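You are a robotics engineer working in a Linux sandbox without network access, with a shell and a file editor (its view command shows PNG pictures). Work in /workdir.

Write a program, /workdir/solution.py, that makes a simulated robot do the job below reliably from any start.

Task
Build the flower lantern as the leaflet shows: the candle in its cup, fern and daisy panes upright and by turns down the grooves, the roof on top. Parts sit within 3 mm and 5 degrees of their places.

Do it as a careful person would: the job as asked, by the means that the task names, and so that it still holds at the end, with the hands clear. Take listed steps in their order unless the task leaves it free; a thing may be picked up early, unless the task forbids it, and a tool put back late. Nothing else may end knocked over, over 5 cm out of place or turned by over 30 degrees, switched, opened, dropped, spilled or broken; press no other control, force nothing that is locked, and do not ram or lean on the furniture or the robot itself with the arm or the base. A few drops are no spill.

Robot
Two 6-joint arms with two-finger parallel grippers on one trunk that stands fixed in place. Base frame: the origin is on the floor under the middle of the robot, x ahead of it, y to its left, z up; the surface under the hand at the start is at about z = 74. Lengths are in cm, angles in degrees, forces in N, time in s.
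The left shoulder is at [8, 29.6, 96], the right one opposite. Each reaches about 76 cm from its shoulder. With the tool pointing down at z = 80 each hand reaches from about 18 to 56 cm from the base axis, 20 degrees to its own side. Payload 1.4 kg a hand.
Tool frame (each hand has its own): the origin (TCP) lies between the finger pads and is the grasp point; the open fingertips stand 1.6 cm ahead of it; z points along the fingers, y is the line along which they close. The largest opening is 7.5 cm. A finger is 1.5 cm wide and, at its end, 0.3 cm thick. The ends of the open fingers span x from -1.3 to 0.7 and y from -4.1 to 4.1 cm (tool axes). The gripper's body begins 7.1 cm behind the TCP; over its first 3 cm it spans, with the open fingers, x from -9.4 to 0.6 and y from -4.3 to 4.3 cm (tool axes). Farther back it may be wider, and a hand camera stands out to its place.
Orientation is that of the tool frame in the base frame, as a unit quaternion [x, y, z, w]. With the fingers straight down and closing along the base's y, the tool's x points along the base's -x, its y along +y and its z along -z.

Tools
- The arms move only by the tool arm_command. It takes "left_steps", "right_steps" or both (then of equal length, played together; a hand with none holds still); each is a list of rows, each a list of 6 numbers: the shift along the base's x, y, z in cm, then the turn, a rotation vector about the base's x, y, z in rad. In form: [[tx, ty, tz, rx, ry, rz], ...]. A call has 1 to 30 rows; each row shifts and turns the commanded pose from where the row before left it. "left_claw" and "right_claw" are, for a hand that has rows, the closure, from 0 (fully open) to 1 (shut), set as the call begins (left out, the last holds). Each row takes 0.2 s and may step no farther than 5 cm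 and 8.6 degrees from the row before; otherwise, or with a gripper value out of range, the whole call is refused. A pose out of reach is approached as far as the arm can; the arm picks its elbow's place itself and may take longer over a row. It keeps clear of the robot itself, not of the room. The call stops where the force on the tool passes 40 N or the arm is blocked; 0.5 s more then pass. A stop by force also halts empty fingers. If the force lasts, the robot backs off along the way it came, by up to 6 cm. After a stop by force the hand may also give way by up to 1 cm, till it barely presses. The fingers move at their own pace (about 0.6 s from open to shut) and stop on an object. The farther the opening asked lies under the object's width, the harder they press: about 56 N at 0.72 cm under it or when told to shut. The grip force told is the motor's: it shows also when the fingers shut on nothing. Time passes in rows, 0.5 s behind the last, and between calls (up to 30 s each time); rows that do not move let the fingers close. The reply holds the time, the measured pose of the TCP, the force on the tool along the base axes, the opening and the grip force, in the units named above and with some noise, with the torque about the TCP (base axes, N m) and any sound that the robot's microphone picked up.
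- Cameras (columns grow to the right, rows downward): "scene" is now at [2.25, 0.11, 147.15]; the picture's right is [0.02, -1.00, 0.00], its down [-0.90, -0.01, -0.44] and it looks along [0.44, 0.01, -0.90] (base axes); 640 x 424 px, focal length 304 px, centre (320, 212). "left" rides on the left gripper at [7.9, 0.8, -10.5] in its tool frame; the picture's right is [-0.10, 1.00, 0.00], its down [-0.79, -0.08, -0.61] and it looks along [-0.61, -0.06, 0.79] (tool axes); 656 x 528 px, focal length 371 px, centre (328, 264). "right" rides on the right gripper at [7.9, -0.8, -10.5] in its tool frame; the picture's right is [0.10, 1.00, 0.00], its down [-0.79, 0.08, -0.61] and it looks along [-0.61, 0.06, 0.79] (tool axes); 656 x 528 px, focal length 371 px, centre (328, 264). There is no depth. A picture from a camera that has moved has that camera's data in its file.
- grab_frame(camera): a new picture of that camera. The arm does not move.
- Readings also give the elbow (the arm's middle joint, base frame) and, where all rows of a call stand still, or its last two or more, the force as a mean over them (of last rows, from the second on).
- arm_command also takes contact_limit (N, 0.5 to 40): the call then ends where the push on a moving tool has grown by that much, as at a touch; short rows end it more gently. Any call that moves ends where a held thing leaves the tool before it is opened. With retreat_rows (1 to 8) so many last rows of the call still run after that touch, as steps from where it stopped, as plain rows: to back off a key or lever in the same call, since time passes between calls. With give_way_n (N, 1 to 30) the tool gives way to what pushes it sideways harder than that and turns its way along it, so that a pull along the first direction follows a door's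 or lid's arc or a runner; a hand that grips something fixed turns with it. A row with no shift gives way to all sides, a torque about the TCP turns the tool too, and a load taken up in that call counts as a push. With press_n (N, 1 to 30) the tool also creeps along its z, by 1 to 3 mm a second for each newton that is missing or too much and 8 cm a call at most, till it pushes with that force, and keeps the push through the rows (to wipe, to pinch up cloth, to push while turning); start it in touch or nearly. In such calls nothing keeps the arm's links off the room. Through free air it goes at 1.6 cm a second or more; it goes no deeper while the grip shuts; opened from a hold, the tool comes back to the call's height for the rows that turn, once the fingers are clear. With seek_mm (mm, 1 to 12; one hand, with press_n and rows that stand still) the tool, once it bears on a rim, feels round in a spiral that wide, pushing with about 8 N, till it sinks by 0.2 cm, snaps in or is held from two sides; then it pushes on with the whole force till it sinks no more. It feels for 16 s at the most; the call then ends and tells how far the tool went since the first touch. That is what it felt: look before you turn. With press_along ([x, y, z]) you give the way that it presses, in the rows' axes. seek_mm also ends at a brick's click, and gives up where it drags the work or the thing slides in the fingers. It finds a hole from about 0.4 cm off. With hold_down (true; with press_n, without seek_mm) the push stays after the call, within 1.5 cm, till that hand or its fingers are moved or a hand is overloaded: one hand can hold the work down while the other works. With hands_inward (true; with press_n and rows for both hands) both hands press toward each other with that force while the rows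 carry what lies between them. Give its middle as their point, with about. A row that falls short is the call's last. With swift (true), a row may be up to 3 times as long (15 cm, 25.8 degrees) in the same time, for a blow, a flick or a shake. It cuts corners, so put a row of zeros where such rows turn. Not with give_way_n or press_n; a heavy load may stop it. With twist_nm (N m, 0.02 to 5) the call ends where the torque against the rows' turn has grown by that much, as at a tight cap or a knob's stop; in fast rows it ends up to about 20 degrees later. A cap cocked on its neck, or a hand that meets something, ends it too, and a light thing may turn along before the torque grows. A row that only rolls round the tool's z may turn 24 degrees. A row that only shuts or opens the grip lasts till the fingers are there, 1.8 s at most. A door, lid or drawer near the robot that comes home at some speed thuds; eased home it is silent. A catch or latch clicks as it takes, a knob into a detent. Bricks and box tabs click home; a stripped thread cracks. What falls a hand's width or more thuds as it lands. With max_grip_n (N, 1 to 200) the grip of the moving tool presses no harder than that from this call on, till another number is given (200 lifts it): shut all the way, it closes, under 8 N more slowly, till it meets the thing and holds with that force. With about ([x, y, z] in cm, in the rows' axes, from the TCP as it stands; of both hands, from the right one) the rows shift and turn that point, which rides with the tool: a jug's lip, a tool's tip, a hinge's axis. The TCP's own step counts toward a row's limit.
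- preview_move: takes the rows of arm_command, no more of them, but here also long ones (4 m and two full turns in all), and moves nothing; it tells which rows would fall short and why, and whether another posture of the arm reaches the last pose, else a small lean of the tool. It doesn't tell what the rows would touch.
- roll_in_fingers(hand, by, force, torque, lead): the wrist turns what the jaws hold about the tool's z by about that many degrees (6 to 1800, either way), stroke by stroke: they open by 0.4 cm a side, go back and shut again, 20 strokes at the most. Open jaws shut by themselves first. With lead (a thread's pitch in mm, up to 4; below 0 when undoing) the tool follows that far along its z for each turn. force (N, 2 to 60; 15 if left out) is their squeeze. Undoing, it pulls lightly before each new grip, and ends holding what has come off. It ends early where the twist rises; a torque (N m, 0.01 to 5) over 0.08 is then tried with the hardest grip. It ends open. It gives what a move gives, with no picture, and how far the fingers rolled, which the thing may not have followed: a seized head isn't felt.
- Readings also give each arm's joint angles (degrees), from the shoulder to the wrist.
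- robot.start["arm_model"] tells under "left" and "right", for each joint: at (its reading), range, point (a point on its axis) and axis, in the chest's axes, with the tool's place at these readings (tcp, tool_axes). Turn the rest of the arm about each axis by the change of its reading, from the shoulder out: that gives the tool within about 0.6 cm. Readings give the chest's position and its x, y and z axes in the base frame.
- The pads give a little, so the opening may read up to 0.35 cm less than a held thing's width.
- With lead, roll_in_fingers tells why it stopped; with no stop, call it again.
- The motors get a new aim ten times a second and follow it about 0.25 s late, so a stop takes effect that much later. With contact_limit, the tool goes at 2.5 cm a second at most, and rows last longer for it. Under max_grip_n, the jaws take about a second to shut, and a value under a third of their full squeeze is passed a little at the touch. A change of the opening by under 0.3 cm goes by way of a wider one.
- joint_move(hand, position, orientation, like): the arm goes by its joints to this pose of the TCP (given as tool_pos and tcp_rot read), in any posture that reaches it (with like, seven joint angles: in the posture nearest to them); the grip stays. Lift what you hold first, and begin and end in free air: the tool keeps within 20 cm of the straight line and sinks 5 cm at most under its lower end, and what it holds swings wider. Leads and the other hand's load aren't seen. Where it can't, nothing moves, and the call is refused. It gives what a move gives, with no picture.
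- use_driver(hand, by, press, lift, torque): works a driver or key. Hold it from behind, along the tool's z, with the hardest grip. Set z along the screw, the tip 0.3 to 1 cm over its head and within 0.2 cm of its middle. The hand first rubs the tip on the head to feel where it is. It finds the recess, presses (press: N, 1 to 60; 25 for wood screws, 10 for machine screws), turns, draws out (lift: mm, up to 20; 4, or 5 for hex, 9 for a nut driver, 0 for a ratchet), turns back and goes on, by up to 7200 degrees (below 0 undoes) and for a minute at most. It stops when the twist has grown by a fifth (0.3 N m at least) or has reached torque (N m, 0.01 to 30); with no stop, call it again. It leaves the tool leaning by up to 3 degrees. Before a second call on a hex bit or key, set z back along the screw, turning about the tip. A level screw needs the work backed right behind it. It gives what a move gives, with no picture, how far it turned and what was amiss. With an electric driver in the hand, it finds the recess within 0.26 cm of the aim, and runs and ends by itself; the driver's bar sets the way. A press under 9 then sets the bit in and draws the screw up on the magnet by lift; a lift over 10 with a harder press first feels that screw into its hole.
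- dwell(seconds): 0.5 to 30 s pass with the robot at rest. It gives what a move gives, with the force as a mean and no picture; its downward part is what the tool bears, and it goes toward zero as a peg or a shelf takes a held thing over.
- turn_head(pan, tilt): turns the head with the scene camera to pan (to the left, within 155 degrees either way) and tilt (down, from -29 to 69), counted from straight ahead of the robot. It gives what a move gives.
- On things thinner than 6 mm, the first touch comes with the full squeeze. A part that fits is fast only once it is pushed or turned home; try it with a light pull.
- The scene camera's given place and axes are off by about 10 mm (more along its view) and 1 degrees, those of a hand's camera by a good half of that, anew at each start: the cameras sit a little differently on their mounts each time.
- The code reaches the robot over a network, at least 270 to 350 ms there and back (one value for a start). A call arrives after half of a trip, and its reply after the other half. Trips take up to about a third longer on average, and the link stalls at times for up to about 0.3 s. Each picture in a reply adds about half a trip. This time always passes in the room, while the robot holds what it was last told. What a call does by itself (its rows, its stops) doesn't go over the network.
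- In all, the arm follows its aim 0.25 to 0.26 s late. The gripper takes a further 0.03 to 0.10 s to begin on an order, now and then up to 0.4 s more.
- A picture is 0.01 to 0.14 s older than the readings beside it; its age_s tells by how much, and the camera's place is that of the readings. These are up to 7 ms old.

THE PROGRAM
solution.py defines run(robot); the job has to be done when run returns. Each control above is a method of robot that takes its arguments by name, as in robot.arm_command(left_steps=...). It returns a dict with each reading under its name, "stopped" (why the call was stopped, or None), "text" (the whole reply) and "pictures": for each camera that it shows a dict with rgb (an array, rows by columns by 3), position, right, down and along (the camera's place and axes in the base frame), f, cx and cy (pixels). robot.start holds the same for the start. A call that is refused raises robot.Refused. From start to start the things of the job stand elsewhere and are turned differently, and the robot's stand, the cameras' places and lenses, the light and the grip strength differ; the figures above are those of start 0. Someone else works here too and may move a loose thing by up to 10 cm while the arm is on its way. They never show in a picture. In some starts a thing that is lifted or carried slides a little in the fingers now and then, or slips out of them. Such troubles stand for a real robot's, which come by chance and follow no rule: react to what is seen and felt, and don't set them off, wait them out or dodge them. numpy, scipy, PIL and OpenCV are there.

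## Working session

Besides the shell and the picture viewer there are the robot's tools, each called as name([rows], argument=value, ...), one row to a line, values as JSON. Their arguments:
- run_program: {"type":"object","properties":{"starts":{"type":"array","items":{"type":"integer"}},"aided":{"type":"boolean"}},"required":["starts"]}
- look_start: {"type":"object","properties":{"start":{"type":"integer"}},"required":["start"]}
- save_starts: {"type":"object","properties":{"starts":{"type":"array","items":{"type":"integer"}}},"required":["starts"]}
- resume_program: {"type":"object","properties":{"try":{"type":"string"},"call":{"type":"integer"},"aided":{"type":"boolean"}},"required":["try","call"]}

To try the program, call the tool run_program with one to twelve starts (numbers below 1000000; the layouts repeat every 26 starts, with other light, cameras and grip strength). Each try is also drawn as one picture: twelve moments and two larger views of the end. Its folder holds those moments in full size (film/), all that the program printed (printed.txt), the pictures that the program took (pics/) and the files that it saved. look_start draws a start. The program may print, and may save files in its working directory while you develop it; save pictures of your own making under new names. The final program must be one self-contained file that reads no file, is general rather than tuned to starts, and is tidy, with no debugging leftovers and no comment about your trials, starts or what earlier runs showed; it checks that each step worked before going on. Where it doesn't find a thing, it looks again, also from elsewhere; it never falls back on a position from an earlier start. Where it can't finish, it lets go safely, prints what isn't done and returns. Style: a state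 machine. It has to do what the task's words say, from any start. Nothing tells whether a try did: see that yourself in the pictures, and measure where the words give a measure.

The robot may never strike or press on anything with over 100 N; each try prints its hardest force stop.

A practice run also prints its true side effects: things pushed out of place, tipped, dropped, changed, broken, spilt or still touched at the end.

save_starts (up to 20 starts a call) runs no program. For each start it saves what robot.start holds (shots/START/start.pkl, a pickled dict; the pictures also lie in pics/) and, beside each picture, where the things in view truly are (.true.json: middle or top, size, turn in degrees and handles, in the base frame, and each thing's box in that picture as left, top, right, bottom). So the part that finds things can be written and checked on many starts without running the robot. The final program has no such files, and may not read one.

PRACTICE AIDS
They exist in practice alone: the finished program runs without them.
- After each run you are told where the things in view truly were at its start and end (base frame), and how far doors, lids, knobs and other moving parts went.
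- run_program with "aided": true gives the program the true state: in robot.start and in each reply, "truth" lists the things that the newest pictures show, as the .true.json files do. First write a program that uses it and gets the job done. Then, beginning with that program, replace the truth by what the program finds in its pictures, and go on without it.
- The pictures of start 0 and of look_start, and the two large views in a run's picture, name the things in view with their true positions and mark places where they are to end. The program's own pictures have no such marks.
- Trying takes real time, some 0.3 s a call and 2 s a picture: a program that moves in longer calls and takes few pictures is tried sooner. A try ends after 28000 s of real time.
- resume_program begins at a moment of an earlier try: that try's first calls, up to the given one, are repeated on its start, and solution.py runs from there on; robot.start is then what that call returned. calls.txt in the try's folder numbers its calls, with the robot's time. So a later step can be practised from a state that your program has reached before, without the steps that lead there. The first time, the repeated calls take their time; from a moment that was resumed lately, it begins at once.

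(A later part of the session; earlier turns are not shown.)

```bash
cd /workdir && cat src/p4_arm.py src/p5_scene.py
```

```text
# ------------------------------------------------------------ what is known of the scene

class Belief:
    """A Kalman filter over each arm's six joint offsets and its shift, and the things' x, y and yaw."""

    PARTS = {"left": range(0, 9), "right": range(9, 18),
             "base": range(18, 21), "rack": range(21, 24), "candle": range(24, 27), "roof": range(27, 30)}

    def __init__(self):
        self.mean = np.zeros(30)
        self.covariance = np.diag(np.r_[[1.0, 1.0, 1.0, 3, 3, 4, 0.7, 0.5, 0.6] * 2, [1.0] * 12] ** 2)
        self.known = set()

    def tool(self, hand, joints):
        errors = self.mean[self.PARTS[hand]]
        return shift(*errors[6:]) @ forward(hand, joints + errors[:6])

    def joints(self, hand, tool):
        errors = self.mean[self.PARTS[hand]]
        return joints_for(hand, shift(*-errors[6:]) @ tool) - errors[:6]

    def camera(self, view):
        return self.tool(view.hand, view.joints) @ view.mount

    def place(self, name):
        x, y, yaw = self.mean[self.PARTS[name]]
        return shift(x, y, TABLE_HEIGHT) @ turn("z", yaw)

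    def put(self, name, pose, within=5.0, degrees=20.0):
        part = self.PARTS[name]
        self.mean[part] = *pose[:2, 3], heading_of(pose[:3, 0])
        self.covariance[part, :] = self.covariance[:, part] = 0
        self.loosen(name, within, degrees)
        self.known.add(name)

    def loosen(self, name, within, degrees):
        part = self.PARTS[name]
        self.covariance[part, part] += np.array([within, within, degrees * (name != "candle")]) ** 2

    def expect(self, view, name):
        """A thing's pose in the camera frame, its slopes over the state, and its covariance."""
        pose = inverse(self.camera(view)) @ self.place(name)
        slopes = np.zeros((6, len(self.mean)))
        for i in (*self.PARTS[view.hand], *self.PARTS[name]):
            self.mean[i] += 1e-3
            slopes[:, i] = to_twist(inverse(pose) @ inverse(self.camera(view)) @ self.place(name)) / 1e-3
            self.mean[i] -= 1e-3
        play = seen_from(inverse(view.mount @ pose), spread(0.12, 0.3))
        return pose, slopes, slopes @ self.covariance @ slopes.T + play

    def learn(self, view, name, fit):
        before = self.mean.copy()
        for _ in range(3):
            pose, slopes, covariance = self.expect(view, name)
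            gain = self.covariance @ slopes.T @ np.linalg.inv(covariance)
            self.mean = before + gain @ (to_twist(inverse(pose) @ fit.pose) + slopes @ (self.mean - before))
        left_over = np.linalg.inv(np.linalg.inv(covariance) + fit.information)
        self.covariance -= gain @ (covariance - left_over) @ gain.T
        part = self.PARTS[view.hand][:6]
        self.covariance[part, part] += 0.05 ** 2


# -------------------------------------------------------------------------------- arms

class Arm:
    """One arm, moved by true tool poses: it allows for joint offsets, sag and friction."""

    FRICTION = np.array([0.28, 0.75, 0.5, 0.38, 0.4, 0.31])     # degrees that a moving joint trails by
    QUIVER = FRICTION * [1, 1, -1, 1, 1, 1]                     # frees the joints, but hardly moves the tool
    FADING = np.array([2.4, -2.1, 1.8, -1.5, 1.2, -0.9, 0])
    MOST_SAG = np.array([1.2, 1.2, 1.5, 0.035, 0.035, 0.035])

    def __init__(self, robot, hand, belief):
        self.robot, self.hand, self.belief = robot, hand, belief
        self.read(robot.start)
        self.aim = self.reading             # the pose last commanded
        self.sag = np.zeros(6)              # the row from where the tool rests to its aim, friction apart
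        self.drag = np.zeros(6)             # -1 to 1: the way each joint last moved
        self.stated_mount = inverse(self.reading) @ self.stated_pose(robot.start["pictures"][hand])
        self.mount = self.stated_mount
        self.load = None                    # what it holds: a shape and its pose in the tool frame
        self.gripped = None                 # that pose as the fingers shut

    @staticmethod
    def stated_pose(picture):
        axes = np.array([picture["right"], picture["down"], picture["along"]], float).T
        return frame(Rotation.from_matrix(axes).as_matrix(), picture["position"])

    def read(self, reply):
        hand = self.hand
        self.reading = frame(Rotation.from_quat(reply[f"{hand}_tcp_rot"]).as_matrix(), reply[f"{hand}_tool_pos"])
        self.joints = joints_for(hand, self.reading)
        self.opening = reply[f"{hand}_grip_width"]
        self.force = np.array(reply[f"{hand}_contact_force"])

    @property
    def tool(self):
        return self.belief.tool(self.hand, self.joints)

    def joints_at(self, tool):
        return self.belief.joints(self.hand, tool)

    def margin(self, tool):
        """How many degrees the nearest joint limit is away at this pose; a stretched elbow's count less."""
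        joints = self.joints_at(tool)
        return min(((joints - LOWEST) * [1, 1, 0.6, 1, 1, 1]).min(), (HIGHEST - joints).min())

    def room(self, tool, opening):
        """How far the hand stays off the robot's body as the robot itself reckons, without the joint offsets."""
        if tool[0, 3] > 36:
            return math.inf
        return clearance(carry(forward(self.hand, self.joints_at(tool)), hand_points(opening)), body_shape().solids)

    def eased(self, tool):
        """The pose, leant outward as far as the wrist's limit calls for."""
        for _ in range(6):
            joints = self.joints_at(tool)
            excess = joints[3] - (HIGHEST[3] - 1.5)
            if excess < 0.05:
                break
            outward = turn("z", -SIDE[self.hand] * joints[0])
            lean = outward @ turn("y", -0.7 * excess) @ inverse(outward)
            tool = frame(lean[:3, :3] @ tool[:3, :3], tool[:3, 3])
        return tool

    def command(self, rows, **options):
        """Tells whether the rows ran without a stop."""
        reply = self.robot.arm_command(**{f"{self.hand}_steps": rows}, **options)
        self.read(reply)
        if reply["stopped"]:
            self.aim, self.drag = self.reading, np.zeros(6)
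        return not reply["stopped"]

    def steer(self, aims, **options):
        """Takes the aim through these joint angles."""
        rows = []
        for joints in aims:
            pose = after_row(forward(self.hand, joints), self.sag)
            row, self.aim = row_between(self.aim, pose), pose
            parts = max(1, math.ceil(np.linalg.norm(row[:3]) / 4.8), math.ceil(np.linalg.norm(row[3:]) / 0.145))
            rows += [(row / parts).tolist()] * parts
        return all(self.command(rows[first:first + 30], **options) for first in range(0, len(rows), 30))

    def joints_along(self, path):
        return np.clip([self.joints_at(tool) for tool in path], LOWEST + 0.5, HIGHEST - 0.5)

    def follow(self, path, settle=False, **options):
        """Takes a row for each pose. To settle, in free air, the joints quiver to rest at the last."""
        goals, aims = self.joints_along(path), []
        for last, joints in zip([self.joints, *goals], goals):
            way = np.sign(joints - last)
            self.drag = way + (self.drag - way) * np.exp(-abs(joints - last) / 0.17)
            aims.append(joints + self.FRICTION * self.drag)
        if not settle:
            return self.steer(aims, **options) and near(self.tool, path[-1], 2.5, 6)
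        self.drag, rest = np.zeros(6), forward(self.hand, goals[-1])
        if not (self.steer([*aims, *goals[-1] + np.outer(self.FADING, self.QUIVER)]) and near(self.reading, rest, 2, 4)):
            return False
        trust = 0.4 if near(self.reading, rest, 0.15, 0.4) else 0.85
        self.sag = np.clip(self.sag + trust * row_between(self.reading, rest), -self.MOST_SAG, self.MOST_SAG)
        return True

    def way_to(self, start, goal, step, rows=1):
        """Poses on the direct way round the shoulder, turning the way that the wrist allows."""
        change = self.joints_at(goal) - self.joints_at(start)
        swing = SIDE[self.hand] * (change[5] - change[0])
        swing += wrap(heading_of(goal[:3, 1]) - heading_of(start[:3, 1]) - swing)
        rest = to_twist(inverse(start) @ turn("z", -swing) @ goal)[3:]
        first, last = (pose[:3, 3] - SHOULDER[self.hand] for pose in (start, goal))
        sweep = wrap(heading_of(last) - heading_of(first))
        run = carry(turn("z", -sweep), last) - first
        angle = abs(swing) + math.degrees(np.linalg.norm(rest))
        count = max(rows, math.ceil(np.linalg.norm(last - first) / step), math.ceil(angle / (2.5 * step)))
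        return [self.eased(frame((turn("z", s * swing) @ start @ from_twist(np.r_[0, 0, 0, s * rest]))[:3, :3],
                                 SHOULDER[self.hand] + carry(turn("z", s * sweep), first + s * run)))
                for s in np.arange(1, count + 1) / count]

    def move(self, goal, step=1.5, **options):
        return self.follow(self.way_to(self.tool, goal, step, 2), **options)

    def travel(self, goal, height, step=2.6, **options):
        """Goes up to the height, across, and down to the goal."""
        raised = [shift(z=height - pose[2, 3]) @ pose for pose in (self.tool, goal) if pose[2, 3] < height - 0.3]
        stops = [self.tool, *raised, goal]
        return self.follow([pose for a, b in zip(stops, stops[1:]) for pose in self.way_to(a, b, step)], **options)

    def wiggle_to(self, goal):
        """Goes slowly with the joints quivering, so that a part feels its way past a rim."""
        goals = self.joints_along(self.way_to(self.tool, goal, 0.15, 6))
        goals = np.vstack([goals, [goals[-1]] * len(self.FADING)])
        sizes = np.r_[self.FADING[0] * (-1.0) ** np.arange(len(goals) - len(self.FADING), 0, -1), self.FADING]
        self.drag = np.zeros(6)
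        return self.steer(goals + 0.8 * np.outer(sizes, self.QUIVER))

    def open_to(self, width):
        self.command([[0.0] * 6] * 3, **{f"{self.hand}_claw": float(np.clip(1 - width / 7.5, 0, 1))})

    def look(self, picture=None):
        picture = picture or self.robot.grab_frame(camera=self.hand)["pictures"][self.hand]
        view = View(picture, self.mount)
        view.hand, view.load = self.hand, self.load
        view.joints = joints_for(self.hand, self.stated_pose(picture) @ inverse(self.stated_mount))
        view.cover(finger_pieces(self.opening))
        return view

    def check_load(self, view, others):
        """Measures how the load sits now: it may have slid down and swung about the pads."""
        shape, held = self.load
        seen = Shape().add(shape).hide_behind(others, inverse(self.tool @ held))
        prior, pads = inverse(self.mount) @ self.gripped, shift(*inverse(self.gripped)[:3, 3])
        covariance = seen_from(pads, spread([0.15, 0.06, 0.4], [0.6, 2.5, 0.5]))

        def fit_from(drop, swing):
            start = inverse(self.mount) @ held @ pads @ shift(z=-drop) @ turn("y", swing) @ inverse(pads)
            return view.refine(seen, prior, covariance, start)

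        def score(fit):
            slide = to_twist(inverse(held @ pads) @ self.mount @ fit.pose @ pads)
            return fit.support - 0.015 * np.linalg.norm(slide / [0.15, 0.1, 0.4, 0.02, 0.03, 0.02])

        fit = max(itertools.starmap(fit_from, itertools.product((0, 0.3, 0.6, 0.9, 1.2), (0, -2.5, 2.5, -5, 5))), key=score)
        if fit.support > 0.55:
            self.load = shape, self.mount @ fit.pose
        return fit.support > 0.55

    def calibrate(self, picture=None):
        """Finds where the camera really sits on the hand, from the outlines of the fingers."""
        view = View(picture or self.robot.grab_frame(camera=self.hand)["pictures"][self.hand], self.mount)
        fingers, prior = finger_shape(self.hand, round(self.opening, 2)), inverse(self.stated_mount)
        covariance = seen_from(self.stated_mount, spread([0.4, 0.4, 0.9], 0.4))
        fit = max((view.refine(fingers, prior, covariance, view.align(fingers, prior, covariance))
                   for _ in range(4)), key=lambda fit: fit.support)
        if fit.support > 0.65:
            self.mount = inverse(fit.pose)
        return fit.support > 0.65


# ------------------------------------------------------------------------------- scene

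class Scene:
    """The parts: what stands where, and finding them in pictures."""

    PERIOD = {"base": 60, "rack": 180, "candle": 12, "roof": 60}
    ENOUGH_EDGES = {"base": 80, "rack": 70, "candle": 25, "roof": 60}

    def __init__(self):
        self.belief = Belief()
        self.kinds = [EITHER_PANE] * 6      # the panes go by the numbers of the pockets that they came from
        self.rests = {k: ("rack", pocket) for k, pocket in enumerate(POCKETS)}      # on what, and in what pose
        self.rests.update(candle=("candle", np.eye(4)), roof=("roof", np.eye(4)))
        self.seated = {}                    # the parts that are in their places; for a pane, in which groove
        self.sighting = {}
        self.overviews = []

    def needed(self):
        """The things that the job still has to do with."""
        holders = {thing for thing, _ in self.rests.values()}
        return [name for name in ("base", "rack", "roof", "candle") if name == "base" or name in holders]

    def patterns(self):
        """The ways to have ferns and daisies by turns in the grooves that agree with the seated panes."""
        return [kinds for kinds in ([FERN, DAISY] * 3, [DAISY, FERN] * 3)
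                if all(groove is None or kinds[groove] == self.kinds[key] for key, groove in self.seated.items())]

    def free_grooves(self, pattern, kind):
        return [k for k in range(6) if pattern[k] == kind and k not in self.seated.values()]

    def shape(self, name):
        """A thing with the parts that rest on it, and the table around it."""
        bare, radius = {"base": (base_shape, 9.8), "rack": (rack_shape, 11.5),
                        "candle": (candle_shape, 3.4), "roof": (roof_shape, 9.8)}[name]
        shape = Shape().add(bare()).surround(radius)
        for key, (thing, pose) in self.rests.items():
            if thing == name and key in range(6):
                shape.add(pane_shape(self.kinds[key], 0.35 if name == "rack" else 0.05), pose, edges=False)
            elif thing == name != key:
                shape.hide_behind(candle_shape() if key == "candle" else roof_shape(), pose)
        return shape

    def obstacles(self, apart_from=None):
        shape = Shape().hide_behind(body_shape(), np.eye(4))
        for name in self.belief.known - {apart_from}:
            shape.hide_behind(self.shape(name), self.belief.place(name))
        return shape

    def as_seen(self, view, name, pose):
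        """The thing's shape, with all that may stand between it and the camera."""
        shape = self.shape(name).hide_behind(self.obstacles(name), inverse(self.belief.camera(view) @ pose))
        if view.load:
            shape.hide_behind(view.load[0], inverse(view.mount @ pose) @ view.load[1])
        return shape

    def convincing(self, name, fit, support=0.6, edges=0.6):
        return fit.support > support and fit.tint > 0.6 and fit.count >= edges * self.ENOUGH_EDGES[name]

    def in_sight(self, view, name):
        pose = self.belief.expect(view, name)[0]
        return len(view.visible_edges(self.as_seen(view, name, pose), pose)[0]) > 1.5 * self.ENOUGH_EDGES[name]

    def track(self, view, name):
        """Looks for a thing near its last place. Tells whether it is there."""
        pose, _, covariance = self.belief.expect(view, name)
        shape = self.as_seen(view, name, pose)
        fit = view.locate(shape, pose, covariance)
        if not self.convincing(name, fit, 0.68):
            nudged = view.locate(shape, pose, covariance + spread([0.8, 0.8, 0], [0, 0, 5 * (name != "candle")]))
            if nudged.support > fit.support + 0.05 and self.convincing(name, nudged):
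                fit = nudged
                self.belief.loosen(name, 0.8, 5)
        if not self.convincing(name, fit):
            return False
        self.note(view, name, fit)
        return True

    def search(self, view, name):
        """Looks for a thing all over the picture. Tells whether it was found."""
        table = inverse(self.belief.camera(view)) @ shift(z=TABLE_HEIGHT)
        shape, best = self.shape(name), Fit(table)
        yaws = heading_of(self.belief.place(name)[:3, 0]) + np.arange(6, self.PERIOD[name], 12) - self.PERIOD[name] / 2
        for x, y, yaw in view.candidates(shape, table, yaws, 6):
            pose = table @ shift(x, y) @ turn("z", yaw)
            covariance = spread([1.2, 1.2, 0.8], [3.5, 3.5, 9])
            seen = self.as_seen(view, name, pose)
            fit = view.refine(seen, pose, covariance, view.align(seen, pose, covariance))
            if self.convincing(name, fit, 0.68, 1) and fit.support * fit.tint > best.support * best.tint:
                best = fit
            if best.support * best.tint > 0.68:
                break
        if not best.count:
            return False
        if name == "base":
            pose = max((best.pose @ sixth for sixth in SIXTH_TURNS), key=lambda pose: round(view.tint(shape, pose), 2))
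            best = view.refine(self.as_seen(view, name, pose), pose, spread(0.3, 1))
        self.belief.put(name, self.belief.camera(view) @ best.pose)
        self.note(view, name, best)
        return True

    def note(self, view, name, fit):
        self.belief.learn(view, name, fit)
        self.sighting[name] = view, fit.pose

    def seen_at(self, name):
        """The thing's pose as its last picture shows it; true to that arm's model near that spot."""
        view, pose = self.sighting[name]
        return self.belief.camera(view) @ pose

    def find_part(self, view, name, key, part):
        """The pose in which a part rests on a thing just tracked; None if it is not about where it should be."""
        entry, thing = self.rests.pop(key), self.sighting[name][1]
        shape = Shape().add(part).hide_behind(self.as_seen(view, name, thing), inverse(entry[1]))
        self.rests[key] = entry
        fit = view.locate(shape, thing @ entry[1], spread([0.2, 0.2, 0.6], 2))
        return inverse(thing) @ fit.pose if fit.support > 0.6 and fit.tint > 0.45 and fit.count > 15 else None

    def sort_panes(self):
        """Tells ferns from daisies by their colours, as far as the rack's last picture shows them."""
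        view, pose = self.sighting["rack"]
        solids = self.as_seen(view, "rack", pose).solids
        for k in (k for k in range(6) if self.kinds[k] == EITHER_PANE):
            pane = Shape().add(pane_shape(EITHER_PANE, 0.35), POCKETS[k])
            pane.solids = solids
            points, _ = view.visible_patches(pane, pose)
            fern, daisy = view.colours_at(carry(pose, points))[[FERN, DAISY]].sum(1)
            if max(fern, daisy) > max(3, 4 * min(fern, daisy)):
                self.kinds[k] = FERN if fern > daisy else DAISY

    def bare_table(self, points):
        """Whether the overviews show table under these points, where no known thing hides them."""
        solids = self.obstacles().solids
        seen, bare = np.zeros((2, len(points)), bool)
        for view in self.overviews:
            camera = self.belief.camera(view)
            placed = carry(inverse(camera), points)
            shown = view.shows(placed) & ~hidden(camera[:3, 3], points, solids)
            seen |= shown
            bare[shown] |= view.colours_at(placed[shown])[TABLE] > 0.5
        return (seen & ~bare).sum() <= 1
```

```bash
cd /workdir && cat src/p6_plan.py
```

```text
# ---------------------------------------------------------------------------- planning

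@dataclass(eq=False)
class Part:
    """How one sort of part is gripped and set in."""

    shape: Shape
    turns: list         # that leave it as it is
    grips: list         # tool poses in the part's frame, the best first
    width: float        # between the pads
    opening: float      # of the fingers as they come down over it
    above: float        # this far over the grip the fingertips clear the part
    mouth: float        # how far over its seat the part enters what guides it
    play: tuple         # how far off it may be there, along its x and y


def grips_at(point, tilts, headings=(0,)):
    return [tool_at(point, heading, tilt) for tilt in tilts for heading in headings]


CANDLE = Part(candle_shape(), [turn("z", 15 * k) for k in range(24)], grips_at((0, 0, 4.1), (23, 26, 20, 29)),
              width=2 * CANDLE_RADIUS, opening=6.2, above=4.6, mouth=0.8, play=(0.09, 0.09))
PANE = Part(held_pane_shape(), HALF_TURNS, grips_at((-0.9, 0, 9.0), (5, 10, 0, 15, -5, 20, 25)),
            width=PANE_THICKNESS, opening=3.0, above=3.4, mouth=POST_TOP - PLATE, play=(0.09, 0.055))
ROOF = Part(roof_shape(), SIXTH_TURNS, grips_at((0, 0, 4.8), (10, 15, 5, 20, 25, 30, 35), (0, 20, 40)),
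            width=2 * KNOB_RADIUS, opening=5.5, above=3.0, mouth=POST_TOP - ROOF_SEAT, play=(0.09, 0.09))
BASE = Part(base_shape(), SIXTH_TURNS, grips_at((POST_CIRCLE, 0, POST_TOP - 0.9), (15, 20, 10, 25, 5, 30, 0), (90, -90)),
            width=2 * POST_RADIUS, opening=4.0, above=3.4, mouth=0, play=(1, 1))
PARTS = {"candle": CANDLE, **dict.fromkeys(range(6), PANE), "roof": ROOF, "base": BASE}

USABLE, SAFE, EASY = 1.0, 3.0, 6.0      # margins to the joint limits, in degrees


@dataclass(eq=False)
class Transfer:
    """One part's way, by one arm, from where it rests to a seat."""

    key: object                 # the part's name, or a pane's number
    arm: Arm
    grip: np.ndarray
    source: str                 # the thing that it is taken from, which may be the part itself
    pickup: np.ndarray          # the part's pose on that thing
    margin: float               # to the joint limits; below 0 where the hand has no room
    merit: float
    target: str = "base"        # the thing that it goes onto, or the table
    seat: np.ndarray = None     # the part's pose on that
    groove: int = None

    @property
    def part(self):
        return PARTS[self.key]


def worth(transfers):
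    return min((min(plan.margin, SAFE) for plan in transfers), default=SAFE), sum(plan.merit for plan in transfers)


def best_of(transfers):
    return max(transfers, key=lambda plan: worth([plan]))


class Planner:
    """Chooses arms, grips and places that are within reach and clear of the other things."""

    def __init__(self, scene, arms):
        self.scene, self.arms = scene, arms
        self.failed = []        # arms and tool poses at which a grip did not work out

    @staticmethod
    def rate(arm, tool, rise, opening, solids):
        """The margin and the merit of a tool pose that is come to from this far above."""
        margin, room = min(EASY, arm.margin(tool), arm.margin(shift(z=rise) @ tool)), 0.7
        if solids and margin > USABLE:
            room = min(room, clearance(carry(tool, hand_points(opening)), solids), arm.room(tool, opening))
        if room < 0.15:
            return -10.0, -20.0
        return margin, margin + 5 * room - abs(arm.joints_at(tool)[5]) / 100

    def pickups(self, key, grips=None):
        """For each arm and grip, the best way round to take a part."""
        part, (source, rest) = PARTS[key], self.scene.rests[key]
        grips = grips or part.grips
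        thing, solids = self.scene.belief.place(source), self.scene.obstacles().solids

        def option(arm, rank, pose):
            tool = thing @ pose @ grips[rank]
            margin, merit = self.rate(arm, tool, part.above + 3, part.opening, solids)
            failures = sum(arm is other and near(tool, tried, 2, 20) for other, tried in self.failed)
            return Transfer(key, arm, grips[rank], source, pose, margin, merit - 2 * rank / len(grips) - 3 * failures)

        plans = [best_of(option(arm, rank, rest @ turned) for turned in part.turns)
                 for arm in self.arms.values() for rank in range(len(grips))]
        return [plan for plan in plans if plan.margin > USABLE] or [best_of(plans)]

    def all_pickups(self):
        return {key: self.pickups(key) for key in self.scene.rests if key not in self.scene.seated}

    def best_seat(self, plan, thing, seats, solids):
        """The margin, the merit and the pose of the best of these seats on a thing."""
        rise = POST_TOP + 1.0 - seats[0][2, 3]
        return max(((*self.rate(plan.arm, shift(z=0.2) @ thing @ seat @ plan.grip, rise, plan.part.width + 1.0, solids),
                     seat) for seat in seats), key=lambda option: option[1])

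    @staticmethod
    def seats_on_base(part, groove):
        if part is PANE:
            return [GROOVES[groove] @ half for half in HALF_TURNS]
        seat = turn("z", 30) @ shift(z=PLATE) if part is CANDLE else shift(z=ROOF_SEAT)
        return [sixth @ seat for sixth in SIXTH_TURNS]

    def schedule(self, base, pickups, thorough=True):
        """The best transfers for all that is left, in the leaflet's order, with the base at this pose."""
        scene, seats = self.scene, {}
        solids = thorough and scene.obstacles("base").hide_behind(scene.shape("base"), base).solids

        def seated(plan, groove):
            index = plan.arm, id(plan.grip), groove
            if index not in seats:
                seats[index] = self.best_seat(plan, base, self.seats_on_base(plan.part, groove), solids)
            margin, merit, seat = seats[index]
            return replace(plan, margin=min(margin, plan.margin), merit=merit + plan.merit, seat=seat, groove=groove)

        @cache
        def best(key, groove=None):
            return best_of(seated(plan, groove) for plan in pickups[key])

        def panes_for(pattern):
            plans = []
            for kind in (FERN, DAISY):
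                panes = [k for k in range(6) if k in pickups and scene.kinds[k] == kind]
                plans += max(([best(*pair) for pair in zip(panes, order)]
                              for order in itertools.permutations(scene.free_grooves(pattern, kind))), key=worth)
            return plans

        candle, roof = ([best(key)] if key in pickups else [] for key in ("candle", "roof"))
        return candle + max(map(panes_for, scene.patterns()), key=worth) + roof

    def held_to(self, plan, target, seats, groove=None):
        """A transfer of the part in the hand to the best of these seats."""
        plan = replace(plan, grip=inverse(plan.arm.load[1]), target=target, groove=groove)
        thing = shift(z=TABLE_HEIGHT) if target == "table" else self.scene.belief.place(target)
        plan.margin, plan.merit, plan.seat = self.best_seat(plan, thing, seats, self.scene.obstacles().solids)
        return plan

    def reseat(self, plan):
        """The best seat on the base for the part in the hand."""
        scene = self.scene
        grooves = [None] if plan.part is not PANE else [
            k for pattern in scene.patterns() for k in scene.free_grooves(pattern, scene.kinds[plan.key])]
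        return best_of(self.held_to(plan, "base", self.seats_on_base(plan.part, k), k) for k in grooves)

    def put_back(self, plan):
        """A place where the part in the hand is safe: an empty pocket, or bare table near where it stood."""
        scene = self.scene
        if plan.part is PANE and "rack" in scene.belief.known:
            taken = [pose for thing, pose in scene.rests.values() if thing == "rack"]
            plan = self.held_to(plan, "rack", [pocket @ half for pocket in POCKETS for half in HALF_TURNS
                                               if not any(near(pocket, pose, 2, 360) for pose in taken)])
            if plan.margin > 0:
                return plan
        outline, solids = ring(12, 9.0 if plan.part is ROOF else 4.0, 0), scene.obstacles().solids
        x, y = scene.belief.place(plan.source)[:2, 3]
        spots = [shift(a, b) for a in np.arange(26, 46, 2.0) for b in np.arange(-36, 37, 2.0)]
        for spot in sorted(spots, key=lambda spot: math.hypot(spot[0, 3] - x, spot[1, 3] - y)):
            foot = carry(shift(z=TABLE_HEIGHT) @ spot, np.vstack([outline, outline / 2]))
            if clearance(foot + UP, solids) > 1 and scene.bare_table(foot):
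                plan = self.held_to(plan, "table", [spot @ turned for turned in plan.part.turns])
                if plan.margin > SAFE:
                    return plan
        return self.held_to(plan, "table", [shift(x, y) @ sixth for sixth in SIXTH_TURNS])

    def candle_move(self):
        """How to fetch a candle that stands too near the robot for the grip that sets it in."""
        return replace(best_of(self.pickups("candle", grips_at((0, 0, 3.6), (10, 0, -5, -10, -15)))), target="table")

    def base_move(self, pickups):
        """The shortest move of the base that brings all that is to come within easy reach."""
        base, others = self.scene.belief.place("base"), self.scene.obstacles("base").solids
        foot = np.vstack([ring(6, 8.3, 0), ring(6, 7.2, 0) @ turn("z", 30)[:3, :3]])
        outline = np.vstack([foot + UP, ring(6, 7.6, 10)])
        gap = min(1.0, clearance(carry(base, outline), others))
        moves = [(max(0, math.hypot(x, y) - 4.6) + math.hypot(x, y) / 2 + abs(yaw) / 12, shift(x, y) @ base @ turn("z", yaw))
                 for x in np.arange(-15, 4, 1.5) for y in np.arange(-15, 16, 1.5) for yaw in range(-24, 25, 12)]
        options = []
        for cost, goal in sorted(moves, key=lambda move: move[0]):
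            if options and cost > options[0][0] + 2:
                break
            if any(clearance(carry(blend(base, goal, share), outline), others) < gap for share in (1, 0.7, 0.4)):
                continue
            for thorough in (False, True):
                margin = min(plan.margin for plan in self.schedule(goal, pickups, thorough))
                if margin < SAFE + 0.8:
                    break
            else:
                plan = self.scene.bare_table(carry(goal, 1.1 * foot)) and self.base_grip(goal)
                if plan:
                    options.append((cost, margin, plan))
                    if margin >= EASY:
                        break
        return max(options, key=lambda option: option[1] - option[0])[2] if options else None

    def base_grip(self, goal):
        """How to take the base by a post and set it down at the goal."""
        base, own = self.scene.belief.place("base"), self.scene.shape("base").solids
        others, plans = self.scene.obstacles("base").solids, []
        for arm, sixth, (rank, grip) in itertools.product(self.arms.values(), SIXTH_TURNS, enumerate(BASE.grips)):
            if clearance(carry(sixth @ grip, hand_points(BASE.opening)), own) > 0.15:
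                margin, merit = min(self.rate(arm, pose @ sixth @ grip, BASE.above + 3, BASE.opening, others)
                                    for pose in (base, goal))
                merit -= 0.15 * rank + 3 * sum(near(base @ sixth @ grip, tried, 2, 20) for _, tried in self.failed)
                plans.append(Transfer("base", arm, grip, "base", sixth, margin, merit,
                                      "table", shift(z=-TABLE_HEIGHT) @ goal @ sixth))
        return max((plan for plan in plans if plan.margin > USABLE), key=lambda plan: plan.merit, default=None)

    @staticmethod
    def viewpoint(arm, point, distance, lowest, swing=0.0, tilt=15.0):
        """A tool pose from which the camera has the point above the fingertips."""
        options = []
        sight = arm.mount[:3, 3] + distance * np.array([-0.34, 0, 0.94])
        straight = heading_of(point - SHOULDER[arm.hand])
        for aside, lean in itertools.product(range(-45, 46, 15), range(-10, 56, 5)):
            tool = tool_at(point, straight + swing + aside, lean) @ shift(*-sight)
            tool[2, 3] = max(tool[2, 3], lowest)
            merit = min(arm.margin(tool), 4) + min(arm.room(tool, 7.5), 3) - abs(aside) / 30 - abs(lean - tilt) / 15
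            options.append((merit, tool))
        return arm.eased(max(options, key=lambda option: option[0])[1])
```

```bash
cd /workdir && cat src/p7_job.py
```

```text
# ----------------------------------------------------------------------- state machine

CLEAR = 88.0        # what the hand carries, or its fingertips, pass over the things at this height
TOUCH = 14.0        # a push of so many newtons ends a move toward the work
LOOKOUTS = [[(28, 18, -5), (29, 27, -75)], [(34, 26, 15), (36, 10, -25)], [(27, 12, -50), (34, 8, 60), (30, 36, -40)]]
BIASES = [(0, 0), (0, 0), (0, 1), (0, -1), (1, 0), (-1, 0), (0, 0), (1, 1), (-1, -1), (1, -1), (-1, 1), (0, 2), (0, -2)]
PATIENCE = 40


class Job:
    """Each state does one step, checks it, and returns the next state."""

    def __init__(self, robot):
        self.robot = robot
        self.scene = Scene()
        self.belief = self.scene.belief
        self.arms = {hand: Arm(robot, hand, self.belief) for hand in SIDE}
        self.planner = Planner(self.scene, self.arms)
        self.busy = None                # the arm that is over the work; the other is parked
        self.plan = None
        self.resume = self.sort_panes   # the state to go on with after a survey
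        self.misses = 0                 # how often the part in the hand has not gone in
        self.base_moves = 0
        self.setbacks = 0
        self.trouble = None             # why the job is being given up

    def run(self):
        state = self.wake
        while state:
            state = state()

    # --- helpers

    def name_of(self, key):
        return {FERN: "fern pane", DAISY: "daisy pane"}.get(self.scene.kinds[key], "pane") if key in range(6) else key

    def setback(self, trouble, state, weight=1):
        print(f"{trouble[0].upper()}{trouble[1:]}.")
        self.setbacks += weight
        return state if self.setbacks <= PATIENCE else self.give_up(trouble)

    def give_up(self, trouble):
        """The state that lets go safely: what the hand holds is put back first."""
        first_time, self.trouble, self.setbacks = not self.trouble, self.trouble or trouble, PATIENCE - 6
        if not (self.plan and self.plan.arm.load):
            return self.finish
        if not first_time:
            self.belief.known.discard("rack")
        return self.put_back

    def lost(self, name, resume):
        self.belief.known.discard(name)
        self.resume = resume
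        return self.setback(f"the {name} is not where it was", self.survey)

    def height_for(self, arm):
        hanging = -arm.load[1][:3, 3] @ arm.load[1][:3, 2] if arm.load else 2.2
        return CLEAR + hanging + 3 * (self.scene.rests.get("roof", [None])[0] == "base")

    def go(self, arm, goal, **options):
        if self.busy not in (None, arm):
            self.park(self.busy)
        self.busy = arm
        return arm.travel(arm.eased(goal), self.height_for(arm), **options)

    def park(self, arm):
        side = SIDE[arm.hand]
        arm.travel(arm.eased(tool_at((24, 50 * side, 103), 40 * side, 15)), self.height_for(arm) + 4)

    def rise(self, arm, by=0.0):
        arm.move(arm.eased(shift(z=max(by, self.height_for(arm) - arm.tool[2, 3])) @ arm.tool))

    def look_at(self, arm, name, distance=30.0, **options):
        point = carry(self.belief.place(name), [0, 0, 4])
        self.go(arm, self.planner.viewpoint(arm, point, distance, self.height_for(arm) + 3, **options))
        return arm.look()

    def arms_by_nearness(self, name):
        y = self.belief.place(name)[1, 3]
        return sorted(self.arms.values(), key=lambda arm: -SIDE[arm.hand] * y)

    def take_stock(self, view):
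        """Follows the known things that a picture shows, and searches it for the others."""
        scene, known = self.scene, self.belief.known
        for name in scene.needed():
            if name in known:
                if scene.in_sight(view, name) and not scene.track(view, name):
                    scene.search(view, name)
            elif name != "candle" or known:
                scene.search(view, name)
        scene.overviews = scene.overviews[-7:] + [view]

    def missing(self):
        return [name for name in self.scene.needed() if name not in self.belief.known]

    def holding(self):
        return self.plan.arm.opening > 0.4 * self.plan.part.width

    def let_go(self):
        arm, part = self.plan.arm, self.plan.part
        arm.open_to(part.width + (1.0 if part is CANDLE else 1.8))
        arm.load = None
        self.rise(arm, part.above + 2.5)

    def grip_pose(self):
        return self.scene.seen_at(self.plan.source) @ self.plan.pickup @ self.plan.grip

    def seat_pose(self, height):
        """The tool's pose with the part this high over its seat; after a miss, a little beside it."""
        plan = self.plan
        bias = 1.6 * np.multiply(BIASES[self.misses], plan.part.play)
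        return self.scene.seen_at(plan.target) @ plan.seat @ shift(*bias, height) @ inverse(plan.arm.load[1])

    def off_seat(self):
        """The part's pose, seen from its seat."""
        plan = self.plan
        return inverse(self.scene.seen_at(plan.target) @ plan.seat) @ plan.arm.tool @ plan.arm.load[1]

    def mouth(self):
        return POCKET_DEPTH if self.plan.target == "rack" else self.plan.part.mouth

    # --- finding the parts

    def wake(self):
        for arm in sorted(self.arms.values(), key=lambda arm: SIDE[arm.hand] * arm.tool[1, 3]):
            found = arm.calibrate(self.robot.start["pictures"][arm.hand])
            self.park(arm)
            if not (found or arm.calibrate()):
                print(f"The {arm.hand} camera does not show its fingers well; its stated place is used.")
        return self.survey

    def survey(self):
        """Looks about, from more and more places, until all that is needed is found."""
        if self.busy:
            self.take_stock(self.look_at(self.busy, self.missing()[0], 36))
        for lookouts in LOOKOUTS:
            for arm in sorted(self.arms.values(), key=lambda arm: arm is not self.busy):
                for x, y, heading in lookouts:
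                    if not self.missing():
                        return self.resume
                    side = SIDE[arm.hand]
                    self.go(arm, tool_at((x, y * side, 102), heading * side, 12))
                    self.take_stock(arm.look())
        if self.missing():
            return self.setback(f"the {self.missing()[0]} is nowhere to be seen", self.survey, PATIENCE // 2)
        return self.resume

    def sort_panes(self):
        """Looks at the base from two sides with each arm, and at the rack until every pane is told."""
        scene = self.scene
        scene.sort_panes()
        for arm in self.arms_by_nearness("rack")[::-1]:
            for swing in (-25, 25):
                self.take_stock(self.look_at(arm, "base", swing=swing))
                scene.sort_panes()
        for swing, tilt in ((0, 25), (35, 25), (-35, 25), (60, 15), (-60, 15), (0, 40)):
            if EITHER_PANE in scene.kinds:
                self.take_stock(self.look_at(self.busy, "rack", swing=swing, tilt=tilt))
                scene.sort_panes()
        if scene.kinds.count(FERN) == scene.kinds.count(DAISY) == 3:
            return self.choose
        scene.kinds = [EITHER_PANE] * 6
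        self.setbacks += 8
        return self.lost("rack", self.sort_panes)

    # --- taking a part

    def choose(self):
        """Plans the next part's transfer, or first a move of the base to within reach."""
        if self.trouble or len(self.scene.seated) == 8:
            return self.finish
        pickups = self.planner.all_pickups()
        plans = self.planner.schedule(self.belief.place("base"), pickups)
        self.plan = min(plans, key=lambda plan: plan.source != "base")
        soon = [self.plan] if self.plan.part is CANDLE or self.base_moves > 1 else plans
        if self.plan.source == "candle" and best_of(pickups["candle"]).margin < SAFE:
            self.plan = best_of([self.plan, self.planner.candle_move()])
            self.setbacks += 2
        elif worth(soon)[0] < (SAFE if self.base_moves < 2 else USABLE) and self.plan.source != "base":
            self.plan = self.planner.base_move(pickups) or self.plan
        if self.plan.margin < USABLE:
            self.belief.known.discard(self.plan.source)
            self.resume = self.choose
            return self.setback(f"the {self.name_of(self.plan.key)} or its seat is out of reach", self.survey, 10)
        return self.approach

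    def approach(self):
        plan, scene = self.plan, self.scene
        arm, above = plan.arm, plan.part.above
        grip = self.belief.place(plan.source) @ plan.pickup @ plan.grip
        self.planner.failed.append((arm, grip))
        arm.open_to(plan.part.opening)
        self.go(arm, shift(z=above + 3.5) @ grip, settle=True)
        if not scene.track(arm.look(), plan.source):
            return self.lost(plan.source, self.choose)
        for _ in range(3):
            arm.move(shift(z=above) @ self.grip_pose(), settle=True)
            if not scene.track(arm.look(), plan.source):
                return self.lost(plan.source, self.choose)
            if near(arm.tool, shift(z=above) @ self.grip_pose(), 0.5, 2.5):
                return self.grasp
        return self.setback(f"the hand does not come to rest over the {self.name_of(plan.key)}", self.choose)

    def grasp(self):
        plan = self.plan
        arm, part = plan.arm, plan.part
        descended = arm.move(shift(z=0.5) @ self.grip_pose(), 0.5, contact_limit=TOUCH)
        for _ in range(2):
            if not (descended and arm.move(self.grip_pose(), settle=True) and self.scene.track(arm.look(), plan.source)):
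                break
            off = to_twist(inverse(self.grip_pose()) @ arm.tool)
            if np.linalg.norm(off[:3]) < 0.3:
                arm.open_to(0)
                if abs(arm.opening + 0.12 - part.width) > min(0.3, 0.45 * part.width):
                    break
                arm.gripped = inverse(plan.grip @ from_twist(off * [1, 0, 1, 0, 1, 0]))
                arm.load = part.shape, arm.gripped
                self.planner.failed.pop()
                return self.set_down if part is BASE else self.lift
        arm.open_to(part.opening)
        self.rise(arm, part.above + 3)
        return self.setback(f"the grip on the {self.name_of(plan.key)} missed", self.choose)

    def lift(self):
        plan = self.plan
        del self.scene.rests[plan.key]
        self.belief.known.discard(plan.key)
        self.misses = 0
        plan.arm.move(shift(z=2.5) @ plan.arm.tool, 0.8)
        if not self.holding():
            return self.dropped
        return self.carry if plan.target == "base" else self.put_back

    # --- setting it in

    def carry(self):
        """Brings the part over its seat, and measures how it sits in the fingers."""
        plan, scene = self.plan, self.scene
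        arm = plan.arm
        height = POST_TOP + 2.3 - plan.seat[2, 3]
        over = shift(z=height) @ self.belief.place(plan.target) @ plan.seat @ inverse(arm.load[1])
        if plan.part is ROOF:
            over = max((over @ shift(y=15 * side) for side in (-1, 1)), key=lambda tool: self.outlook(arm, tool))
        self.go(arm, over, settle=True)
        if not self.holding():
            return self.dropped
        view = arm.look()
        arm.check_load(view, scene.obstacles())
        view.load = arm.load
        if not scene.track(view, plan.target):
            return self.lost(plan.target, self.reseat)
        if arm.margin(self.seat_pose(0.2)) < 0:
            return self.setback(f"the seat of the {self.name_of(plan.key)} is out of reach", self.reseat)
        return self.enter

    def outlook(self, arm, tool):
        """How good a pose is for seeing the base past the roof in the hand."""
        camera = arm.eased(tool) @ arm.mount
        points = carry(self.belief.place("base"), base_shape().edges[::5, 0])
        placed = carry(inverse(camera), points)
        in_frame = (abs(placed[:, :2]) < placed[:, 2:] * [0.85, 0.68]).all(1)
        solids = Shape().hide_behind(arm.load[0], tool @ arm.load[1]).solids
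        return (in_frame & ~hidden(camera[:3, 3], points, solids)).mean() + min(arm.margin(tool), 0) / 20

    def enter(self):
        """Lines the part up over what guides it, and works it in."""
        plan, mouth = self.plan, self.mouth()
        arm, part = plan.arm, plan.part
        if part is ROOF:
            arm.move(self.seat_pose(2.8), settle=True)
        for height in np.arange(mouth + 0.8, self.off_seat()[2, 3] - 1, 5)[::-1].tolist() + [mouth + 0.8] * 2:
            if near(arm.tool, self.seat_pose(mouth + 0.8), 0.15, 1):
                break
            arm.move(self.seat_pose(height), 0.7, settle=True)
            if not self.holding():
                return self.dropped
            if part is not ROOF and not self.scene.track(arm.look(), plan.target):
                self.rise(arm)
                return self.lost(plan.target, self.reseat)
        arm.wiggle_to(self.seat_pose(mouth - 0.7))
        if not self.holding():
            return self.dropped
        return self.lower if self.off_seat()[2, 3] < mouth - 0.3 else self.withdraw

    def lower(self):
        """Slides the part down until it rests, and lets go."""
        arm, before = self.plan.arm, math.inf
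        while 0.2 < (left := self.off_seat()[2, 3]) < before - 0.15 and self.holding():
            arm.move(self.seat_pose(max(left - 3.5, -0.25)), 0.5, contact_limit=TOUCH)
            before = left
        if left > 1.5 and self.holding():
            return self.withdraw
        self.let_go()
        return self.verify

    def withdraw(self):
        self.rise(self.plan.arm)
        self.misses += 1
        if self.misses < len(BIASES):
            return self.carry
        return self.setback(f"the {self.name_of(self.plan.key)} does not go in", self.put_back, 10)

    def reseat(self):
        """Finds the part in the hand a seat within reach; else it is put back."""
        if self.plan.target != "base":
            return self.put_back
        self.plan = self.planner.reseat(self.plan)
        return self.carry if self.plan.margin > USABLE else self.put_back

    def put_back(self):
        self.plan, self.misses = self.planner.put_back(self.plan), 0
        return self.set_down if self.plan.target == "table" else self.carry

    def set_down(self):
        """Sets what the hand holds on the table."""
        plan = self.plan
        arm, place = plan.arm, shift(z=TABLE_HEIGHT) @ plan.seat
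        goal = place @ inverse(arm.load[1])
        if plan.part is BASE:
            self.base_moves += 1
            arm.travel(shift(z=2) @ goal, goal[2, 3] + 3.5, 0.6)
        else:
            self.go(arm, shift(z=2) @ goal, settle=True)
        if self.holding():
            arm.move(goal, 0.25, contact_limit=TOUCH)
        place = arm.tool @ arm.load[1]
        self.let_go()
        if plan.part is PANE:
            return self.give_up("the rack cannot take the pane back")
        if plan.part is BASE:
            place = place @ inverse(plan.pickup)
        else:
            self.scene.rests[plan.key] = plan.key, np.eye(4)
        self.belief.put(plan.key, place, 0.6, 4)
        if self.scene.track(self.look_at(arm, plan.key), plan.key):
            return self.choose
        return self.lost(plan.key, self.choose)

    # --- checking

    def sighted(self, thing, pose):
        """Looks, from up to three sides, how the part rests on a thing where it should have this pose."""
        plan, scene = self.plan, self.scene
        shape = pane_shape(scene.kinds[plan.key]) if plan.part is PANE else plan.part.shape
        placed = self.belief.place(thing) @ pose
        edge_on = heading_of(placed[:3, 0]) - heading_of(placed[:3, 3] - SHOULDER[plan.arm.hand])
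        swings = sorted((0, -35, 35), key=lambda swing: plan.part is PANE and abs(wrap(swing - edge_on, 180)) < 30)
        scene.rests[plan.key], found = (thing, pose), None
        self.belief.loosen(thing, 0.2, 1)
        for swing in swings:
            view = self.look_at(plan.arm, thing, swing=swing, tilt=25 if plan.part is ROOF else 15)
            if scene.track(view, thing) or scene.search(view, thing):
                rest = scene.find_part(view, thing, plan.key, shape)
                found = found if rest is None else rest
                if rest is not None and self.in_place(rest, pose):
                    return rest
        return found

    def in_place(self, rest, seat):
        off = inverse(seat) @ rest
        return abs(off[2, 3]) < 0.25 and np.hypot(*off[:2, 3]) < 0.4 and lean_of(off) < (2 if self.plan.part is ROOF else 4)

    def verify(self):
        """Looks whether the part sits in its seat; one that is askew will be taken again."""
        plan, scene = self.plan, self.scene
        rest = self.sighted(plan.target, plan.seat)
        if rest is None:
            return self.seek
        if plan.target == "base" and self.in_place(rest, plan.seat):
            scene.seated[plan.key] = plan.groove
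            return self.choose
        scene.rests[plan.key] = plan.target, rest
        return self.setback(f"the {self.name_of(plan.key)} is not yet in its place", self.choose, 3)

    def dropped(self):
        self.let_go()
        return self.setback(f"the {self.name_of(self.plan.key)} has slipped out of the fingers",
                            self.seek if self.plan.target == "table" else self.verify)

    def seek(self):
        """Looks for a part that is not in its seat."""
        plan, scene = self.plan, self.scene
        if plan.part is not PANE:
            scene.rests[plan.key] = plan.key, np.eye(4)
            return self.lost(plan.key, self.choose)
        rest = self.sighted(plan.source, plan.pickup)
        if rest is None:
            del scene.rests[plan.key]
            return self.give_up(f"the {self.name_of(plan.key)} is not to be found")
        return self.choose

    def finish(self):
        if self.busy:
            self.park(self.busy)
        undone = [self.name_of(key) for key in PARTS if key != "base" and key not in self.scene.seated]
        print(f"Not done, as {self.trouble}. Not in place: {', '.join(undone)}." if undone else "The lantern is built.")


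def run(robot):
    Job(robot).run()
```

```bash
cd /workdir && cat dev/devlog.py dev/mk.sh dev/build.py dev/ovl.py dev/ed.py dev/tl.py dev/show.py; cat solution.py | head -30
```

```text
"""Dev only: wraps lib to log fits, states and truth."""
import lib,pickle,cv2,numpy as np,os,time,sys,json
from tl import draw
TR=[];N=[0];T0=time.time();LAST={}
def LOG(tag,view,name,fit,prior,shape,cov=None):
    N[0]+=1;os.makedirs('ov',exist_ok=True)
    d=lib.to_twist(lib.inverse(prior)@fit.pose)*[10,10,10,57.3,57.3,57.3]
    print(f'  [{N[0]}] {tag} {view.hand[0]} {name} s{fit.support:.2f} t{fit.tint:.2f} n{fit.count}',' '.join(f'{x:.1f}' for x in d))
    cv2.imwrite(f'ov/{N[0]:03d}.jpg',draw(view,[(shape,fit.pose)],2)[:,:,::-1],[1,85])
    pickle.dump(dict(tag=tag,name=name,png=cv2.imencode('.png',view.rgb)[1],covered=np.packbits(view.covered),hand=view.hand,joints=view.joints,mount=view.mount,pose=fit.pose,prior=prior,cov=cov,support=fit.support,
        shape=shape.__dict__,truth=LAST.get('truth')),open(f'ov/{N[0]:03d}.pkl','wb'))
_locate=lib.View.locate
def locate(self,shape,prior,cov,*a,**k):
    fit=_locate(self,shape,prior,cov,*a,**k);f=sys._getframe(1)
    LOG(f.f_code.co_name,self,f.f_locals.get('name',''),fit,prior,shape,cov);return fit
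lib.View.locate=locate
_search=lib.Scene.search
def search(self,view,name,*a,**k):
    ok=_search(self,view,name,*a,**k)
    if ok: LOG('search',view,name,LAST['fit'],LAST['fit'].pose,self.shape(name))
    else: print('  search',view.hand[0],name,'none')
    return ok
lib.Scene.search=search
def wrapload(name):
    f=getattr(lib.Arm,name)
    def g(self,*a):
        old=self.load[1] if self.load else a[1];V=[];rf=lib.View.refine
        def refine(v,*x,**k): fit=rf(v,*x,**k);V.append((v,fit));return fit
        lib.View.refine=refine
        try: r=f(self,*a)
        finally: lib.View.refine=rf
        now=lib.inverse(self.mount)@self.load[1];v,fit=min(V,key=lambda o:abs(o[1].pose-now).sum())
        LOG(name,v,'',fit,lib.inverse(self.mount)@old,self.load[0],self.gripped);return r
    setattr(lib.Arm,name,g)
wrapload('check_load')
_follow=lib.Arm.follow
def follow(self,path,settle=False,**k):
    ok=_follow(self,path,settle,**k);d=lib.row_between(path[-1],self.tool)*[10,10,10,57.3,57.3,57.3]
    if not ok or (settle and abs(d[:3]).max()>2.5): print('    move',ok,settle,d.round(1),'sag',(self.sag*[10,10,10,57.3,57.3,57.3]).round(1))
    return ok
lib.Arm.follow=follow
_note=lib.Scene.note
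def note(self,view,name,fit): LAST['fit']=fit;return _note(self,view,name,fit)
lib.Scene.note=note
_off=lib.Job.off_seat
def off(self):
    E=_off(self);d=lib.to_twist(E)*[10,10,10,57.3,57.3,57.3]
    print(f'   off {sys._getframe(1).f_code.co_name}',' '.join(f'{x:.1f}' for x in d),'F',self.plan.arm.force.round(0),'w',self.plan.arm.opening);return E
lib.Job.off_seat=off
def short(t): return f"{t['name']} {t['centre']} y{t['yaw']} t{t['tilt']}"
class Spy:
    def __init__(s,r): s.r=r;s.start=r.start;s.Refused=r.Refused;s.seen={};s.n=0;s.clock=0;s.see(r.start,True)
    def see(s,rep,quiet=False):
        T=rep.get('truth')
        if isinstance(T,dict): T=T.get('things',[t for v in T.values() if isinstance(v,list) for t in v])
        if not T: return
        LAST['truth']=T
        for t in T:
            if not any(w in t['name'] for w in('pane','lantern','candle')): continue
            old=s.seen.setdefault(t['name'],[])
            key=np.array([*t['centre'],t['tilt']/10])
            if not any(abs(key-o).max()<.15 for o in old):
                if not quiet: print('    TRUE',short(t))
                old.append(key)
    def __getattr__(s,name):
        def call(**k):
            rep=getattr(s.r,name)(**k);s.n+=1;s.clock=rep.get('clock',s.clock)
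            if rep.get('stopped'): print('    STOP',s.n,rep['stopped'])
            for line in rep.get('text','').split('\n'):
                if any(w in line.lower() for w in('sound','thud','click','microphone','heard')): print('    SOUND',s.n,line[:160])
            s.see(rep)
            if name=='arm_command' and 'truth' in rep:
                h='left' if 'left_steps' in k else 'right';TR.append((s.n,s.clock,h,rep[h+'_tool_pos'],rep[h+'_tcp_rot'],rep[h+'_grip_width'],rep[h+'_contact_force'],LAST.get('truth')));pickle.dump(TR,open('trace.pkl','wb'))
            return rep
        return call
def run(robot):
    import traceback
    out=sys.stdout;sys.stdout=open('log.txt','w',buffering=1)
    try: run2(robot)
    except Exception: traceback.print_exc(file=sys.stdout);print(traceback.format_exc()[-600:],file=out)
    finally:
        sys.stdout=out
        for l in open('log.txt'):
            if l[0].isalpha() and not l.split()[0].isupper() and not l.startswith('offsets'): print(l.rstrip()[:140])
def run2(robot):
    spy=Spy(robot);job=lib.Job(spy);state=job.wake
    if os.path.exists('/workdir/dev/hook.py'): exec(open('/workdir/dev/hook.py').read(),dict(job=job,lib=lib,spy=spy,np=np))
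    while state:
        if state.__name__=='approach':
            p=job.plan;print(f"PLAN {p.source} {p.arm.hand} key {p.key} groove {p.groove} tilt {lib.lean_of(p.grip@lib.turn('x',180)):.0f} margin {p.margin:.1f}")
        print(f'{state.__name__.upper()} call {spy.n} t{spy.clock:.0f} real{time.time()-T0:.0f}',flush=True)
        state=state()
    print('offsets',job.belief.mean[:18].round(1),'setbacks',job.setbacks)
#!/bin/bash
# dev build: solution.py runs lib through the logging wrapper
cd /workdir && python3 dev/build.py && cat > solution.py <<'F'
import sys; sys.path.append('/workdir/dev')
import devlog
def run(robot):
    devlog.run(robot)
F
python3 -c "
import sys;sys.path.insert(0,'/workdir/dev');import devlog"
import glob,sys
parts=sorted(glob.glob('/workdir/src/p*.py'))
src=''.join(open(p).read() for p in parts)
open('/workdir/dev/lib.py','w').write(src)
if 'final' in sys.argv: open('/workdir/solution.py','w').write(src.rstrip()+'\n')
from tl import *
def load(run,k):
    d=pickle.load(open(f'/workdir/runs/{run}/ov/{k:03d}.pkl','rb'))
    v=View(dict(rgb=cv2.imdecode(d['png'],1),f=371.2,cx=328,cy=264),d['mount'])
    v.covered=np.unpackbits(d['covered']).reshape(528,656);v.hand=d['hand'];v.joints=d['joints'];v.load=None
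    sh=Shape();sh.__dict__.update(d['shape']);d['shape']=sh
    return v,d
def fits(run,tag):
    import re
    return [(int(m[1]),m[2]) for m in re.finditer(r'\[(\d+)\] '+tag+r' (.*)',open(f'/workdir/runs/{run}/'+('log.txt' if __import__('os').path.exists(f'/workdir/runs/{run}/log.txt') else 'printed.txt')).read())]
def ed(p,*pairs):
    p='/workdir/'+p;s=open(p).read()
    for a,b in zip(pairs[::2],pairs[1::2]):
        assert s.count(a)==1,(p,s.count(a),a)
        s=s.replace(a,b)
    open(p,'w').write(s)
def cut(p,start,end,new):
    """replace from start (inclusive) up to end (exclusive)"""
    p='/workdir/'+p;s=open(p).read()
    assert s.count(start)==1,(s.count(start),start)
    i=s.index(start);j=s.index(end,i+1) if end else len(s)
    open(p,'w').write(s[:i]+new+s[j:])
from lib import *
import pickle,json,time
from show import sheet
np.set_printoptions(precision=2,suppress=True,linewidth=200)
def campose(p): return frame(Rotation.from_matrix(np.array([p['right'],p['down'],p['along']]).T).as_matrix(),p['position'])
def readpose(r,h): return frame(Rotation.from_quat(r[h+'_tcp_rot']).as_matrix(),r[h+'_tool_pos'])
def draw(v,items,z=1):
    im=cv2.resize(v.rgb,None,fx=z,fy=z,interpolation=cv2.INTER_CUBIC)
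    for sh,M in items:
        P,n=v.visible_edges(sh,M)
        if not len(P): continue
        uv=v.project(carry(M,P));_,w=v.nearest_edges(uv,n,1.0)
        for p,ww in zip(uv,w): cv2.circle(im,tuple((((p+.5)*z-.5)*16).astype(int).tolist()),14,(0,255,0) if ww>.4 else (255,0,0),-1,cv2.LINE_AA,4)
    return im
def tpose(t): return shift(*t['centre'][:2],74)@turn('z',t['yaw'])
import pickle,sys,numpy as np,cv2
def sheet(ims,cols,path,scale=1.0,labels=None):
    ims=[cv2.resize(np.ascontiguousarray(i),None,fx=scale,fy=scale,interpolation=cv2.INTER_AREA if scale<1 else cv2.INTER_CUBIC) for i in ims]
    h=max(i.shape[0] for i in ims);w=max(i.shape[1] for i in ims)
    W=np.zeros((h*((len(ims)+cols-1)//cols),w*cols,3),np.uint8)
    for k,i in enumerate(ims):
        i=i.copy(); cv2.putText(i,str(labels[k] if labels else k),(3,14),0,0.5,(255,255,0),1,cv2.LINE_AA)
        W[h*(k//cols):h*(k//cols)+i.shape[0],w*(k%cols):w*(k%cols)+i.shape[1]]=i
    cv2.imwrite(path,W[:,:,::-1])
if __name__=='__main__':
    L=pickle.load(open(sys.argv[1],'rb'))
    sheet([l['pic']['rgb'] for l in L],7,'/tmp/a.png',0.36)
import sys; sys.path.append('/workdir/dev')
import devlog
def run(robot):
    devlog.run(robot)
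```

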